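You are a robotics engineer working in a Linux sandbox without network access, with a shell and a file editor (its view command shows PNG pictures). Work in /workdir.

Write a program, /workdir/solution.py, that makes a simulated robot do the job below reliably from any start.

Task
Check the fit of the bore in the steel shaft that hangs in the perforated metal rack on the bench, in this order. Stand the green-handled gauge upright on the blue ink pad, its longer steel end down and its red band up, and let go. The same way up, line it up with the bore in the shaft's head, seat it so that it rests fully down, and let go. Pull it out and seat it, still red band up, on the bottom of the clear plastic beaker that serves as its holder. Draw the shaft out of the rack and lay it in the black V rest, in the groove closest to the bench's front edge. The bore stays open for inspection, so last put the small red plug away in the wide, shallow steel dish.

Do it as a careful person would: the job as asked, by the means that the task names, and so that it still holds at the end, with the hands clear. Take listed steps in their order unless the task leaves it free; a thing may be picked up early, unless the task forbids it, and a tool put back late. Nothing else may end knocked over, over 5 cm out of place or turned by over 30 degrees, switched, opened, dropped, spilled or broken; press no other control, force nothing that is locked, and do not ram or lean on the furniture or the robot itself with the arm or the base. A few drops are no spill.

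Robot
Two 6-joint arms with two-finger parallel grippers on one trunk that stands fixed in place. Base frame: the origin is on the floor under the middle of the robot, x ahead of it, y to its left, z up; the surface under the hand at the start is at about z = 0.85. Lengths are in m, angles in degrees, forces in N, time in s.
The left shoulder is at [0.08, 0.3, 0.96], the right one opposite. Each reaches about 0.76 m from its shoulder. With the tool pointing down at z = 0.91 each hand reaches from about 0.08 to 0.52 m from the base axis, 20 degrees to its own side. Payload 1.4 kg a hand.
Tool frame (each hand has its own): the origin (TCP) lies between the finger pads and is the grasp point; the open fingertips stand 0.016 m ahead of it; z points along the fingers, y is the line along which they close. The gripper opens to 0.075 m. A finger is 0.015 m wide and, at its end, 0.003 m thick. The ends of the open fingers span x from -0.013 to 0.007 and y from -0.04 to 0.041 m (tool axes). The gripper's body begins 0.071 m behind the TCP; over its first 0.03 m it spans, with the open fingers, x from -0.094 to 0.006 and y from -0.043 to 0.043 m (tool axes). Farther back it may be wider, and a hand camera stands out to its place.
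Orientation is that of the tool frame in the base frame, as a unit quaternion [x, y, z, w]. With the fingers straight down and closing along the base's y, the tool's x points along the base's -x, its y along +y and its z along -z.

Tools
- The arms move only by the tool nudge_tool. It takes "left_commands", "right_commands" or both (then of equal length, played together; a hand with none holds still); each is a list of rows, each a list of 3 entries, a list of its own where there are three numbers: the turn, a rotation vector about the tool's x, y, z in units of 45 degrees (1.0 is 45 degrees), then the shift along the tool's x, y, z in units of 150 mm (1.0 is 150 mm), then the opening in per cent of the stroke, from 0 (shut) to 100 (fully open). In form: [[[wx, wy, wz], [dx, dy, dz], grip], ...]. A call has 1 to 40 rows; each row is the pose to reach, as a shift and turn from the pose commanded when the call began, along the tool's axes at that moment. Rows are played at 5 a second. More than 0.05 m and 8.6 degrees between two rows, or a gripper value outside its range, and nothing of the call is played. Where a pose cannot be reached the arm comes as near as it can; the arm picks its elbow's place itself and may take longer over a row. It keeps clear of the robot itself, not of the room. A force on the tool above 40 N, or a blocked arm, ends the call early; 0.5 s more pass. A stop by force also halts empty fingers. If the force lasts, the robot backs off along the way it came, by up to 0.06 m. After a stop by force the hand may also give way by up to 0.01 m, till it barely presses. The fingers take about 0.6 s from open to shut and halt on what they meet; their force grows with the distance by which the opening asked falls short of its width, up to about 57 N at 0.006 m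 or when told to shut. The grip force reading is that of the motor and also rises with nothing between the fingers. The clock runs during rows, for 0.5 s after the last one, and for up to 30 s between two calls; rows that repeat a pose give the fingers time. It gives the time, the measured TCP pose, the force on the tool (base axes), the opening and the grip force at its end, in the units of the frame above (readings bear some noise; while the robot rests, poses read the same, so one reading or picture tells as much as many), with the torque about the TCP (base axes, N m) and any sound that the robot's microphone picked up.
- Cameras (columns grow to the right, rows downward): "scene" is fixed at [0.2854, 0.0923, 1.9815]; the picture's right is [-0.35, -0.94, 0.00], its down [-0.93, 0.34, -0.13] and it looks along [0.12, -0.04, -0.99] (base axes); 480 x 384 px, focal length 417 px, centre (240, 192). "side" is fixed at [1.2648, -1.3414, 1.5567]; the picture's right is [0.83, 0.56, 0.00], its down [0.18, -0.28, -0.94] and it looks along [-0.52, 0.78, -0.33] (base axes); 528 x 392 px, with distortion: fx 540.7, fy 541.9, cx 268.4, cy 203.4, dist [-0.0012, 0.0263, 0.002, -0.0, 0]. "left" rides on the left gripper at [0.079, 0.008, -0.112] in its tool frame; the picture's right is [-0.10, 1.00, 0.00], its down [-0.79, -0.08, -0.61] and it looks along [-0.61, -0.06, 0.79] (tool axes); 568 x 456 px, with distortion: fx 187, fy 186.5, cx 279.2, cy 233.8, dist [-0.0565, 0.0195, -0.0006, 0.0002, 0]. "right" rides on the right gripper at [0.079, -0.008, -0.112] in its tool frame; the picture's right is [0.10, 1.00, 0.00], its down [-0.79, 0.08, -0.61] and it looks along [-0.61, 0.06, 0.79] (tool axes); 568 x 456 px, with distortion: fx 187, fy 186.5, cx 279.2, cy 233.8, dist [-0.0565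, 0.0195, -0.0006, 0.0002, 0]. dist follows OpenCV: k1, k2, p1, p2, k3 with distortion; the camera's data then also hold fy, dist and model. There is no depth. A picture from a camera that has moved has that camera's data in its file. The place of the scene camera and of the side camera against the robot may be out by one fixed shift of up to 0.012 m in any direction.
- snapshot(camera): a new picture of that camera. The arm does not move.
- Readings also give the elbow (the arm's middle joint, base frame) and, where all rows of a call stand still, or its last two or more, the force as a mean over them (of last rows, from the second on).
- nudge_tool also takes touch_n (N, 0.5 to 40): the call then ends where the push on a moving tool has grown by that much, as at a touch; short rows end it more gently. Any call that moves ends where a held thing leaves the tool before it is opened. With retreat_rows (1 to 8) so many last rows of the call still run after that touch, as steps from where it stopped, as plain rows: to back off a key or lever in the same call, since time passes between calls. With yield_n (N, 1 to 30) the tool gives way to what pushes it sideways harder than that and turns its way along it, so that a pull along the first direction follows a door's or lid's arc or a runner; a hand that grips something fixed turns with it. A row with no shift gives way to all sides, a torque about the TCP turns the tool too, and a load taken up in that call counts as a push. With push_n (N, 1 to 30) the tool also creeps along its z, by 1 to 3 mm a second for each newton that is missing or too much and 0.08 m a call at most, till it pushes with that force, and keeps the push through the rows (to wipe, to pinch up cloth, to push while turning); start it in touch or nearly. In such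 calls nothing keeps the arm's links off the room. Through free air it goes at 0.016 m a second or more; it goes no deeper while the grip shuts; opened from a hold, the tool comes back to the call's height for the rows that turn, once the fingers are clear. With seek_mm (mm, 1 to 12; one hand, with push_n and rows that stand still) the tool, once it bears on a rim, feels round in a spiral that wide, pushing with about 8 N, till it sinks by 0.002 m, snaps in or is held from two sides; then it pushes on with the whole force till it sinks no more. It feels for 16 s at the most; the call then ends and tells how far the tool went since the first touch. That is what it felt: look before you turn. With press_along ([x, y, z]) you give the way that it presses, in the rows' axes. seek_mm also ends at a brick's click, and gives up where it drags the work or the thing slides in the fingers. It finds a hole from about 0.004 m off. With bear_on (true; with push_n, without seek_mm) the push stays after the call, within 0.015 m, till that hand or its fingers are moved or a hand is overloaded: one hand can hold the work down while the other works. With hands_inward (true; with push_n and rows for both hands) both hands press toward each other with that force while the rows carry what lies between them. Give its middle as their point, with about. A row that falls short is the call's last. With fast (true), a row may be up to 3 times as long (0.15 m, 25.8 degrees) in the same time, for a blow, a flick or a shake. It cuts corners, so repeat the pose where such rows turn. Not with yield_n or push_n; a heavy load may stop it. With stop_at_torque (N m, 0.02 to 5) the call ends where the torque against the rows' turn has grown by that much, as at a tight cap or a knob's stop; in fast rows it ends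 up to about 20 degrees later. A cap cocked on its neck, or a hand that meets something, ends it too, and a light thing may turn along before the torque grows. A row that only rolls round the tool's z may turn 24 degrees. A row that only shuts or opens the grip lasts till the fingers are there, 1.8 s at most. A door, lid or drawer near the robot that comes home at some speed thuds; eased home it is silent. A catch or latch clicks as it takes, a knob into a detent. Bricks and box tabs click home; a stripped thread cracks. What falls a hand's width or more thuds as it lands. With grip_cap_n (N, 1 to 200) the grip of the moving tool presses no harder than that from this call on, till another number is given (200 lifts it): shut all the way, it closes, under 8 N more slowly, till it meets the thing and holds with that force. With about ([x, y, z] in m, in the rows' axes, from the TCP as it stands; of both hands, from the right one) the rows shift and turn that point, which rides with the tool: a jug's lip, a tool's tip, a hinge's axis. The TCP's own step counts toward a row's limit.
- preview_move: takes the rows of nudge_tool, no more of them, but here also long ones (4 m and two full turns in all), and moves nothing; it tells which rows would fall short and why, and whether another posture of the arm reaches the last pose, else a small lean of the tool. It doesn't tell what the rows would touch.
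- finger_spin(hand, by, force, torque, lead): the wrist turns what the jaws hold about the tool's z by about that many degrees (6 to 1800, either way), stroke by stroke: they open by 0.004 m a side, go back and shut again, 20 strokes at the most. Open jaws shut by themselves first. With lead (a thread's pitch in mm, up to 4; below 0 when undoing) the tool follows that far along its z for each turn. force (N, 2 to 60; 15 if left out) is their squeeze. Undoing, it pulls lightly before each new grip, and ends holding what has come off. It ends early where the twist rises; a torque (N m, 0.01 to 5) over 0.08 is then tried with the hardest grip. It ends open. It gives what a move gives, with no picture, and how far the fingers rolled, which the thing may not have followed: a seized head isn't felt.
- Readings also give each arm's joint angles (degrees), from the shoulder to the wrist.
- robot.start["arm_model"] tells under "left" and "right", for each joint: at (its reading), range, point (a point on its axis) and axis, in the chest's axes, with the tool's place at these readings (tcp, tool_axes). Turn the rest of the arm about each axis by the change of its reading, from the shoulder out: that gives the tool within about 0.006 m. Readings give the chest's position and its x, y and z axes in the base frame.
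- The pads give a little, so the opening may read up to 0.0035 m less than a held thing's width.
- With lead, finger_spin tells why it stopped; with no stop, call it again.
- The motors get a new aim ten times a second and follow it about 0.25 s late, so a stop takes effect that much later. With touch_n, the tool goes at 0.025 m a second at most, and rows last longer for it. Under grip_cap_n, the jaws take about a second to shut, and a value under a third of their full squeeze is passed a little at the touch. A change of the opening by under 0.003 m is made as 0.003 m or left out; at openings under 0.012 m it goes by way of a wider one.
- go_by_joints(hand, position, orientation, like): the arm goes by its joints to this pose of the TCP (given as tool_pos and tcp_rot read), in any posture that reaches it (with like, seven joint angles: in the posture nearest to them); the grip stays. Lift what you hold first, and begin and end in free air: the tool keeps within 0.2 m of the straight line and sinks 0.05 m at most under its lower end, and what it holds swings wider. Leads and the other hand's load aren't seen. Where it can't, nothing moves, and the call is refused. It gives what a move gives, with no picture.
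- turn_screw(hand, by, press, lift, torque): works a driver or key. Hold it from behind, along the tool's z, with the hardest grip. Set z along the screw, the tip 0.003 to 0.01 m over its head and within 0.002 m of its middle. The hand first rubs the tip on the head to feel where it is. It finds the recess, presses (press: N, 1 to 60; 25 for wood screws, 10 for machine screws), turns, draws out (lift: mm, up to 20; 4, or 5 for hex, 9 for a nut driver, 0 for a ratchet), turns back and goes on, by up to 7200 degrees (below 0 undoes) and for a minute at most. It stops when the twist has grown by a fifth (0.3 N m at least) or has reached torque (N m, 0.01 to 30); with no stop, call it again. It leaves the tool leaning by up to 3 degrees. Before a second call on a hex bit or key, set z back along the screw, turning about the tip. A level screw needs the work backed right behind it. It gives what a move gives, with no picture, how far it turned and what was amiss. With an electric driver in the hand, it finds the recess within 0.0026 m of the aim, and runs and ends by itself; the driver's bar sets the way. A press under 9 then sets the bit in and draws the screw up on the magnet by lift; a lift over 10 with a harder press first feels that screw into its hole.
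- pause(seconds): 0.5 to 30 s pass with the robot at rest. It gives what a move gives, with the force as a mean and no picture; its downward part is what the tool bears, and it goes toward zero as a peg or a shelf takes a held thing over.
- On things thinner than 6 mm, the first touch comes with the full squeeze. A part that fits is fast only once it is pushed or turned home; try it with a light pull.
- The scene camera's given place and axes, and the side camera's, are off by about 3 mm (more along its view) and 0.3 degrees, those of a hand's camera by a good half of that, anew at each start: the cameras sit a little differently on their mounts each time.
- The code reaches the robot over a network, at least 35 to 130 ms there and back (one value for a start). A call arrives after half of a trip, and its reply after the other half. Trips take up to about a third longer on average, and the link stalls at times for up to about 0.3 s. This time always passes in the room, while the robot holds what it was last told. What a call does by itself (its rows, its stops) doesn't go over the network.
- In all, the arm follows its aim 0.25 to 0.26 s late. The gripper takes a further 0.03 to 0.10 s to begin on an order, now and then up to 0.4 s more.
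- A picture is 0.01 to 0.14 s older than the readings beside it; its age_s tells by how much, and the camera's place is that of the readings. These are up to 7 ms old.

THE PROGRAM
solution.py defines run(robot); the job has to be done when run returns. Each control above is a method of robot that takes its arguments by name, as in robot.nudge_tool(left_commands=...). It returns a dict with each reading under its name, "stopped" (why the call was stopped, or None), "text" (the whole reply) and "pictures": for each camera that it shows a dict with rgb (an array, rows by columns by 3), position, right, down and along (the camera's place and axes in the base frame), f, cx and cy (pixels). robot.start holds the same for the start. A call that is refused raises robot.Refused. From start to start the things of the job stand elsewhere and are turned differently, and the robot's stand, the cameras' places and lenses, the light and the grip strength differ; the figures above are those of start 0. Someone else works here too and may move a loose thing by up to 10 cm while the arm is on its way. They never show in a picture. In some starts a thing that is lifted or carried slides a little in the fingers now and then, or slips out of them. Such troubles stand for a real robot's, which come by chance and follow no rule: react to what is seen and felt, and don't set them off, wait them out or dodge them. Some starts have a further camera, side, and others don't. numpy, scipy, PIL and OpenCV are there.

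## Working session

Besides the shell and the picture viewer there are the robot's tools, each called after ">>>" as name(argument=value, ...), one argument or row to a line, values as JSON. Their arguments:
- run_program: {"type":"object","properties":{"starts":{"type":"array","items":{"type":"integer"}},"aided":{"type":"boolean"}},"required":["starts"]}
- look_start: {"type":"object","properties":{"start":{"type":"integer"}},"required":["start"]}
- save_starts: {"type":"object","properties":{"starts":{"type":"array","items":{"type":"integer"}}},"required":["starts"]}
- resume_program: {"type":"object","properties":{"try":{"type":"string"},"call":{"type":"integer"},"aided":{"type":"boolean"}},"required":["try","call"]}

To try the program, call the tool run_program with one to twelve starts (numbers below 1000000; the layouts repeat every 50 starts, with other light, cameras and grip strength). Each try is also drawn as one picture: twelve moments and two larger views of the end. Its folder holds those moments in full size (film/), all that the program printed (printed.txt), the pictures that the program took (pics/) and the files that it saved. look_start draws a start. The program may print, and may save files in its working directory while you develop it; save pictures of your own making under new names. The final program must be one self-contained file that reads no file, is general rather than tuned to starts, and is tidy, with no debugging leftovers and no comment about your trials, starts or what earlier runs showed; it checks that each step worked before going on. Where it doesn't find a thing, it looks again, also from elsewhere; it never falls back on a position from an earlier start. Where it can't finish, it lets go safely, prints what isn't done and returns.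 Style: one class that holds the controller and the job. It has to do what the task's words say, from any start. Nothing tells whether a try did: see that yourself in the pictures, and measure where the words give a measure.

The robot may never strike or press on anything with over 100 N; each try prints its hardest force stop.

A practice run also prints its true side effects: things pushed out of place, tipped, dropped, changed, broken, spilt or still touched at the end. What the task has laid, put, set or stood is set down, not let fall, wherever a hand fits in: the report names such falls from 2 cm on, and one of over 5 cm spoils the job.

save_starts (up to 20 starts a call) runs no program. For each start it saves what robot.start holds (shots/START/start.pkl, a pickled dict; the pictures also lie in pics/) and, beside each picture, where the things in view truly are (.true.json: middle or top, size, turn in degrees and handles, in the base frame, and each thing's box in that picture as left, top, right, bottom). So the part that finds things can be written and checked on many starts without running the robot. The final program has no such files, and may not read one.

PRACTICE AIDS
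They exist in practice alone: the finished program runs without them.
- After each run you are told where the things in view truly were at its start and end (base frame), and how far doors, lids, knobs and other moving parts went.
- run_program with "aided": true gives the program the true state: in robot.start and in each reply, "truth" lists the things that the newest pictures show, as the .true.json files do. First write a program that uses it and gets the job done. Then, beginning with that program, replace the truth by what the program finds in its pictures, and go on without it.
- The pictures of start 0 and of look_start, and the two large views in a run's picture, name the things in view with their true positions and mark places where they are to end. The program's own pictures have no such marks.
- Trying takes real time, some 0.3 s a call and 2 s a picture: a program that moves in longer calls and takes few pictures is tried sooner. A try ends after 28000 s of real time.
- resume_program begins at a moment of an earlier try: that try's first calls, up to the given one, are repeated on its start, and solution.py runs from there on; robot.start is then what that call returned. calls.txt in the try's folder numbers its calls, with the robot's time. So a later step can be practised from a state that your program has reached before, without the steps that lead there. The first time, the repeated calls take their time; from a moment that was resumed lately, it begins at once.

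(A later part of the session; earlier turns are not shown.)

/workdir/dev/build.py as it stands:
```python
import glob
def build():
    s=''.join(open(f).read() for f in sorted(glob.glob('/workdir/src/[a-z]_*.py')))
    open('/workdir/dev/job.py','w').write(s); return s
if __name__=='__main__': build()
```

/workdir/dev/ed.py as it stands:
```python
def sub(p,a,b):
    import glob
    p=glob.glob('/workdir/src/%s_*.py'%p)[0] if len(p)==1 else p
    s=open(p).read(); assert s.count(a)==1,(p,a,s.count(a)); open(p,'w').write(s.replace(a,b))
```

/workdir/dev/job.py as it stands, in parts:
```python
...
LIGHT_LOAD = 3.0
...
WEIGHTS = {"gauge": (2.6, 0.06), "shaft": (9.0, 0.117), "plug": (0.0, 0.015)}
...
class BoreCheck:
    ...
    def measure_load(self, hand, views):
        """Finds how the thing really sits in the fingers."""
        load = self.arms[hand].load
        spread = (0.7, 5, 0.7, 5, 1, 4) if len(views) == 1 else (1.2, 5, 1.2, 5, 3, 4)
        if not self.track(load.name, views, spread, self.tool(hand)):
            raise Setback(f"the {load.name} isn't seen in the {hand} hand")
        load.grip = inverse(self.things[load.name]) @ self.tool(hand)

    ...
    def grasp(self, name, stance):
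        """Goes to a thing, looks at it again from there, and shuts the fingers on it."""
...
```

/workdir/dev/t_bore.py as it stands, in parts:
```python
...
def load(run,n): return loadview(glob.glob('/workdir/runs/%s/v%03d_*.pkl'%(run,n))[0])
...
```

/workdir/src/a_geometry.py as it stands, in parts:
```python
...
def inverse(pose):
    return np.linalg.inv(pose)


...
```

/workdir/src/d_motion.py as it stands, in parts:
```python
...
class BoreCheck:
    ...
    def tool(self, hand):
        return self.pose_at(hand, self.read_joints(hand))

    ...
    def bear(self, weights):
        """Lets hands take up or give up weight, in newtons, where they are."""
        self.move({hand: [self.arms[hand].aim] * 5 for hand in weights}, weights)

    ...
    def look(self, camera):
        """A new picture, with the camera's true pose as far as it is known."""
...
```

```bash
cd /workdir/dev; tail -3 ../runs/023_start21/calls.txt; cat > e2.py <<'EOF'
from ed import sub
sub('a','LIGHT_LOAD = 3.0','LIGHT_LOAD = 5.0')
sub('d','hops or loads.max() > LIGHT_LOAD','hops or loads[-1] > LIGHT_LOAD')
sub('d','2 if arm.weight < LIGHT_LOAD else 1','1 if arm.weight > LIGHT_LOAD else 2')
sub('g','''        self.seats[name] = None
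        self.measure_load(hand, [self.look(hand)])
''','''        self.seats[name] = None
''')
sub('g','''        self.measure_load(giver, [self.look(giver), self.look("scene")])
        self.grasp(name, taking)
        self.bear({giver: 0.0, taker: WEIGHTS[name][0]})
''','''        self.things[name] = self.tool(giver) @ inverse(self.arms[giver].load.grip)
        self.grasp(name, taking)
        self.bear({giver: 0.0, taker: min(WEIGHTS[name][0], LIGHT_LOAD)})
''')
sub('g','''        self.measure_load(taker, [self.look(taker)])
''','''        self.bear({taker: WEIGHTS[name][0]})
''')
sub('g','''{"air": (2, 2, 0, 4, 4, 3),''','''{"air": (3, 3, 0, 5, 5, 4),''')
EOF
python e2.py && python build.py
```

```text
161 286.1 s go_by_joints
162 286.9 s go_by_joints
163 287.7 s go_by_joints
```

>>> resume_program(
  try="014_start21",
  call=116,
  aided=true,
)

```text
start 21: the program ran to its end; ended at 376 s after 128 calls; force stops 0; side effects: bore plug is still touched; picture: runs/024_start21/film.png
truly, at the start (base frame, m): green plug gauge middle [0.397, -0.02, 0.863], turned -90.0 degrees; ink pad top [0.396, -0.201, 0.864], turned 94.0 degrees; shaft bore at A4 top [0.6, 0.032, 0.999], turned -90.0 degrees; beaker top [0.511, -0.166, 0.854], turned -31.0 degrees; steel shaft middle [0.6, 0.032, 0.948], turned -16.0 degrees; black V rest front groove top [0.56, -0.3, 0.868], turned -90.0 degrees; red bore plug middle [0.412, 0.03, 0.867], turned -166.0 degrees; steel parts dish middle [0.439, 0.178, 0.871], turned 177.0 degrees; ink pad middle [0.36, -0.203, 0.858], turned 94.0 degrees; plastic beaker middle [0.511, -0.166, 0.893], turned -31.0 degrees; right bench drawer middle [0.433, -0.429, 0.74], slid to 0.0 (shut 0.0, open 0.34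); leak tester start button middle [0.56, 0.528, 0.886], slid to -0.0 (shut 0.0, open 0.004); leak tester power switch middle [0.557, 0.577, 0.879], turned to 0.0 degrees (shut 0.0, open 90.0); route card middle [0.61, -0.65, 0.85], turned -86.0 degrees
truly, at the end (base frame, m): green plug gauge middle [0.518, -0.163, 0.922], turned -179.0 degrees; ink pad top [0.396, -0.201, 0.864], turned 94.0 degrees; shaft bore at A4 top [0.56, -0.347, 0.888], turned 179.0 degrees; beaker top [0.511, -0.166, 0.854], turned -31.0 degrees; steel shaft middle [0.56, -0.296, 0.888], turned 180.0 degrees; black V rest front groove top [0.56, -0.3, 0.868], turned -90.0 degrees; red bore plug middle [0.438, 0.179, 0.881], turned -144.0 degrees; steel parts dish middle [0.439, 0.178, 0.871], turned 177.0 degrees; plastic beaker middle [0.511, -0.166, 0.892], turned -31.0 degrees; ink pad middle [0.36, -0.203, 0.858], turned 94.0 degrees
truly, parts that move: right bench drawer slides from 0 (shut) to 340 (open) mm: 0 at the start, 0 to 0 on the way, 0 at the end; leak tester start button slides from 0 (shut) to 4 (open) mm: -0 at the start, -0 to -0 on the way, -0 at the end; leak tester power switch turns from 0 (shut) to 90 (open) degrees: 0 at the start, 0 to 0 on the way, 0 at the end; laser marker door turns from 0 (shut) to 115 (open) degrees: 0 at the start, 0 to 0 on the way, 0 at the end; clamp wedge bolt slides from 0 (shut) to 72 (open) mm: 0 at the start, 0 to 0 on the way, 0 at the end
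```

```bash
cd /workdir; dev/lg 024_start21 'hand_over' 220 | sed 's/ dq \[[^]]*\]//' | awk '{ if ($4=="n0") {k++; if (k%4) next} print}' | cut -c1-140
```

```text
 > hand_over shaft
 #140 t264.6 l n0 at [548.8 10.1 1176.7] miss [108.9 8.7 4.8] gap 43.2 w9.0 T[549 5 1102]/1
 #144 t267.8 l n0 at [474.1 1.9 1174.9] miss [34.8 0.8 3.5] gap 43.2 w9.0 T[472 -3 1100]/1
 > grasp shaft
 #148 t275.7 r n25 at [416.7 -56. 1100.1] miss [0.6 -0.8 -2.4] gap 72.3 w0.0 
 track shaft [31] True q 0.26 moved [-5.2 -1.7 -5.1] [0.09 1.18] err [-0.8 0.6 -1.3] tilt 1.3 true 1
 #150 t278.4 r n9 at [432.8 -7.7 1093.7] miss [-0.3 -0.4 -2.9] gap 72.3 w0.0 
 #151 t279.8 r n3 at [433.6 -7.2 1093.9] miss [0.5 0.1 -2.8] gap 32.9 w0.0 
 > bear {'left': 0.0, 'right': 5.0}
 #152 t281.3 l n5 at [437.8 0.8 1165.5] miss [-1.5 0. -5.6] gap 43.2 w0.0 T[434 -3 1094]/1
 #152 t281.3 r n5 at [433.4 -6.9 1094.8] miss [0.3 0.4 -1.8] gap 32.9 w5.0 T[434 -3 1094]/1
 #153 t283.1 l n3 at [438.4 0.8 1164.1] miss [-0.9 0. -7.] gap 75.0 w0.0 
 #154 t285.1 l n7 at [412.5 47.8 1181.9] miss [0.5 0.1 1.] gap 75.0 w0.0 
 #155 t290.2 l n23 at [280.2 560.1 1149.] miss [0.2 0.1 -1.] gap 75.0 w0.0 
 > bear {'right': 9.0}
 #156 t291.0 r n0 at [434. -7.8 1076.8] miss [1.2 -0.3 -19.7] gap 32.7 w9.0 T[436 -4 1075]/5
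 #160 t294.0 r n0 at [437.7 -6.1 1090.5] miss [4.6 1.3 -6.1] gap 32.7 w9.0 T[439 -2 1088]/2
PLAN shaft rest r:rest g 90 l 0 p 75 q5 -3 q6 83 0.5s
 > line_up shaft
 #164 t299.8 r n0 at [467.1 -26. 1085.3] miss [-99.5 276.4 130.2] gap 32.7 w9.0 T[468 -21 1083]/15
 #168 t303.2 r n0 at [503.5 -56.3 1076.9] miss [-62.5 246.4 121.8] gap 32.7 w9.0 T[505 -51 1074]/31
 #172 t306.3 r n0 at [533. -93.2 1069.3] miss [-32.6 209.7 114.] gap 32.7 w9.0 T[535 -89 1065]/47
 #176 t309.4 r n0 at [555. -135.3 1062.4] miss [-10.2 167.9 106.9] gap 32.7 w9.0 T[558 -132 1058]/60
 #180 t312.5 r n0 at [567.2 -180.2 1055.1] miss [2.6 123.4 99.4] gap 32.7 w9.0 T[570 -177 1050]/72
 #184 t315.6 r n0 at [570.3 -228.7 1048.4] miss [6.2 75.2 92.5] gap 32.7 w9.0 T[573 -226 1043]/81
 #188 t318.7 r n0 at [563.1 -280.6 1044.] miss [-0.3 23.6 87.7] gap 32.7 w9.0 T[566 -279 1038]/86
 #192 t321.8 r n0 at [562.9 -302.1 991.9] miss [0.2 2.3 35.1] gap 32.7 w9.0 T[565 -301 986]/89
 track rest [32, 33] True q 0.58 moved [-1.3 -1.3 0.] [-0. 0.] err [-0.3 -1.4 0.] tilt 0.0 true None
 track shaft [32, 33] True q 0.31 moved [0.5 -0.9 -1.] [3.76 0.14] err [-1.9 -1.2 7.2] tilt 86.3 true 89
 #198 t325.4 r n0 at [563.3 -304.7 954.6] miss [1.6 0.6 18.1] gap 32.7 w9.0 T[566 -303 949]/89
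 #202 t328.4 r n0 at [562.5 -305. 933.9] miss [0.9 0.1 -2.4] gap 32.7 w9.0 T[565 -303 928]/93
 > set_down shaft
 > slide right
 #206 t331.6 r n0 at [560.3 -305. 893.3] miss [-1.3 -0. 6.] gap 32.7 w8.1 T[562 -303 888]/90
 #210 t334.6 r n0 at [559.7 -305.2 893.8] miss [-2. -0.2 6.6] gap 32.7 w7.2 T[562 -303 889]/91
 > bear {'right': -1.0}
 #214 t338.5 r n5 at [558.9 -303.8 891.5] miss [-2.7 1.3 4.2] gap 32.7 w-1.0 T[562 -304 888]/90
 > bear {'right': 0.0}
 #215 t340.1 r n5 at [559.2 -304.2 891.8] miss [-2.4 0.9 4.5] gap 32.7 w0.0 T[562 -304 888]/90
 #216 t341.4 r n3 at [560.5 -304.3 892.2] miss [-1.2 0.8 4.9] gap 47.7 w0.0 
 #217 t343.4 r n7 at [546.6 -308.7 935.9] miss [-0.7 0. -4.4] gap 47.7 w0.0 
 track shaft [34, 35] True q 0.28 moved [-0.1 -0.6 0.5] [-0. 0.] err [-0.4 -2. 1.] tilt 90.0 true 90
 > bring plug dish
PLAN plug dish l:bench g 21 l 70 p 70 q5 -1 q6 1 | l:dish g 21 l 70 p 70 q5 0 q6 5 1.0s
 > take plug
 #220 t348.9 r n18 at [278.7 -559.1 1149.3] miss [-1.2 0.9 -0.7] gap 47.7 w0.0 
 > grasp plug
 #221 t353.9 l n22 at [395.6 35.9 923.] miss [-0.2 -0.3 -0.] gap 67.9 w0.0 
 track plug [36] True q 0.70 moved [2.6 -5.9 0.8] [0. -0.] err [2.1 -5.5 0.8] tilt 0.0 true 0
 #223 t356.6 l n10 at [412.6 17.8 873.1] miss [-0.7 -1.1 1.1] gap 67.9 w0.0 
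 #224 t358.0 l n3 at [412.8 17.5 871.3] miss [-0.5 -1.4 -0.7] gap 32.5 w0.0 
 > bear {'left': 0.0}
 #225 t359.5 l n5 at [412.8 17.5 871.3] miss [-0.5 -1.4 -0.7] gap 32.5 w0.0 T[413 19 867]/0
 > slide left
 #226 t360.3 l n0 at [410.6 18.5 887.5] miss [-2.2 1. -4.1] gap 32.5 w0.0 T[411 20 883]/1
PLAN plug dish l:dish g 21 l 70 p 70 q5 -2 q6 -2 0.4s
 > line_up plug
 #229 t365.1 l n11 at [437.9 171.3 947.6] miss [-0. -0.1 -1.] gap 32.5 w0.0 T[439 170 945]/0
 track dish [37, 38] True q 0.49 moved [-0.9 -1.9 -0.] [0. -0.] err [-0.8 -1.2 0.] tilt 0.0 true 0
 track plug [37, 38] True q 0.57 moved [-0.7 -0.4 1.1] [0.31 -0.1] err [1.3 -2. 0.1] tilt 0.4 true 0
 #232 t366.4 l n2 at [437.1 170.6 931.6] miss [-0.6 0.5 0.2] gap 32.5 w0.0 T[438 171 930]/1
 > set_down plug
 > slide left
 #234 t368.0 l n0 at [438. 170.9 890.2] miss [0.3 0.8 -0.1] gap 32.5 w0.0 T[438 171 888]/1
 #238 t371.1 l n0 at [439.1 169.3 882.4] miss [1.4 -0.7 9.9] gap 32.5 w-1.8 T[440 170 881]/1
 #242 t374.1 l n0 at [438.8 169. 882.9] miss [1.2 -1.1 9.9] gap 32.5 w-1.8 T[440 171 881]/2
Traceback (most recent call last):
job.Setback: the plug doesn't go down
```

```bash
cd /workdir; ls runs/024_start21/film runs/024_start21/pics | head -40; cat dev/show.py | head -40; cat dev/mont.py
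```

```text
runs/024_start21/film:
00_232s.png
01_232s.png
02_245s.png
03_276s.png
04_290s.png
05_306s.png
06_322s.png
07_324s.png
08_341s.png
09_362s.png
10_365s.png
11_376s.png

runs/024_start21/pics:
145_scene.json
145_scene.png
149_left.json
149_left.png
181_right.json
181_right.png
231_right.json
231_right.png
232_scene.json
232_scene.png
254_right.json
254_right.png
255_scene.json
255_scene.png
258_left.json
258_left.png
267_left.json
267_left.png
268_scene.json
268_scene.png
import sys; sys.path.insert(0,'/workdir/dev')
from dbg import *
from mont import mont
def save(f,rgb): cv2.imwrite(f,np.ascontiguousarray(rgb[...,::-1]))
def canvas(v,s=1.5,mask=False):
    im=v.rgb.copy()
    if mask: im[v.free==0]=im[v.free==0]*0.6+np.array([90,0,0])
    return cv2.resize(im,None,fx=s,fy=s,interpolation=cv2.INTER_CUBIC)
def dots(im,uv,s,col=(0,255,0),r=0.7):
    for p in np.reshape(uv,(-1,2)):
        if abs(p).max()<3000: cv2.circle(im,tuple(np.int32(((p+0.5)*s-0.5)*8)),int(r*8),col,-1,cv2.LINE_AA,3)
def finish(im,v,s,txt='',crop=(0,330,60,500)):
    if v.camera in HANDS: im=np.ascontiguousarray(im[int(crop[0]*s):int(crop[1]*s),int(crop[2]*s):int(crop[3]*s)][::-1,::-1])
    cv2.putText(im,'%s %s %s'%(getattr(v,'n',''),v.camera,txt),(5,20),0,0.6,(255,255,0),2); return im
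if __name__=='__main__':
    run,cols,s=sys.argv[1],int(sys.argv[2]),float(sys.argv[3]); import glob; ims=[]
    for n in sys.argv[4:]:
        v=loadview(glob.glob('/workdir/runs/%s*/v%03d_*.pkl'%(run,int(n)))[0]); ims.append(finish(canvas(v,s),v,s))
    save('/workdir/v/a.png',mont(ims,cols))
def plane(v,o,u,w,ur,wr,res=0.0004,grid=0.02):
    U,V=np.meshgrid(np.arange(ur[0],ur[1],res),np.arange(wr[1],wr[0],-res))
    uv=project(v,np.array(o)+U[...,None]*np.array(u)+V[...,None]*np.array(w)); im=cv2.remap(v.rgb,uv,None,cv2.INTER_CUBIC)
    for g in np.arange(np.ceil(ur[0]/grid)*grid,ur[1],grid):
        x=int(round((g-ur[0])/res)); im[::6,min(x,im.shape[1]-1)]=(255,255,0); cv2.putText(im,'%d'%round(g*1e3),(x+2,12),0,0.4,(255,0,255),1)
    for g in np.arange(np.ceil(wr[0]/grid)*grid,wr[1],grid):
        y=int(round((wr[1]-g)/res)); im[min(y,im.shape[0]-1),::6]=(255,255,0); cv2.putText(im,'%d'%round(g*1e3),(2,y-2),0,0.4,(255,0,255),1)
    return im
import cv2,numpy as np,sys
def mont(ims,cols,scale=1):
    ims=[cv2.resize(i,None,fx=scale,fy=scale,interpolation=cv2.INTER_CUBIC) if scale!=1 else i for i in ims]
    h=max(i.shape[0] for i in ims); w=max(i.shape[1] for i in ims)
    rows=(len(ims)+cols-1)//cols
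    out=np.zeros((rows*h,cols*w,3),np.uint8)
    for k,i in enumerate(ims):
        out[k//cols*h:k//cols*h+i.shape[0],k%cols*w:k%cols*w+i.shape[1]]=i
    return out
if __name__=='__main__':
    out,cols,scale=sys.argv[1],int(sys.argv[2]),float(sys.argv[3])
    cv2.imwrite(out,mont([cv2.imread(f) for f in sys.argv[4:]],cols,scale))
```

View /workdir/runs/024_start21/film.png

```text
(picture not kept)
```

```bash
cd /workdir/dev; export OMP_NUM_THREADS=1 OPENBLAS_NUM_THREADS=1; python show.py 024 2 1.4 32 34 36 37; cat ../shots/21/pics/*scene.true.json | python -c "
import json,sys
for t in json.load(sys.stdin) if 0 else []: pass" ; python - <<'EOF'
import json,glob
f=glob.glob('/workdir/shots/21/**/*scene*.true.json',recursive=True)[0]
d=json.load(open(f))
for t in (d if isinstance(d,list) else d.get('things',d)):
    if 'dish' in str(t) or 'red bore' in str(t): print(t)
EOF
```

```text
{'name': 'red bore plug', 'centre': [0.412, 0.03, 0.867], 'size': [0.034, 0.034, 0.034], 'yaw': -166.0, 'tilt': 0, 'foot_top_z': [0.85, 0.884], 'box': [227, 219, 243, 235]}
{'name': 'steel parts dish', 'centre': [0.439, 0.178, 0.871], 'size': [0.15, 0.146, 0.042], 'yaw': 177.0, 'tilt': 0, 'foot_top_z': [0.85, 0.892], 'box': [173, 259, 249, 334]}
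```

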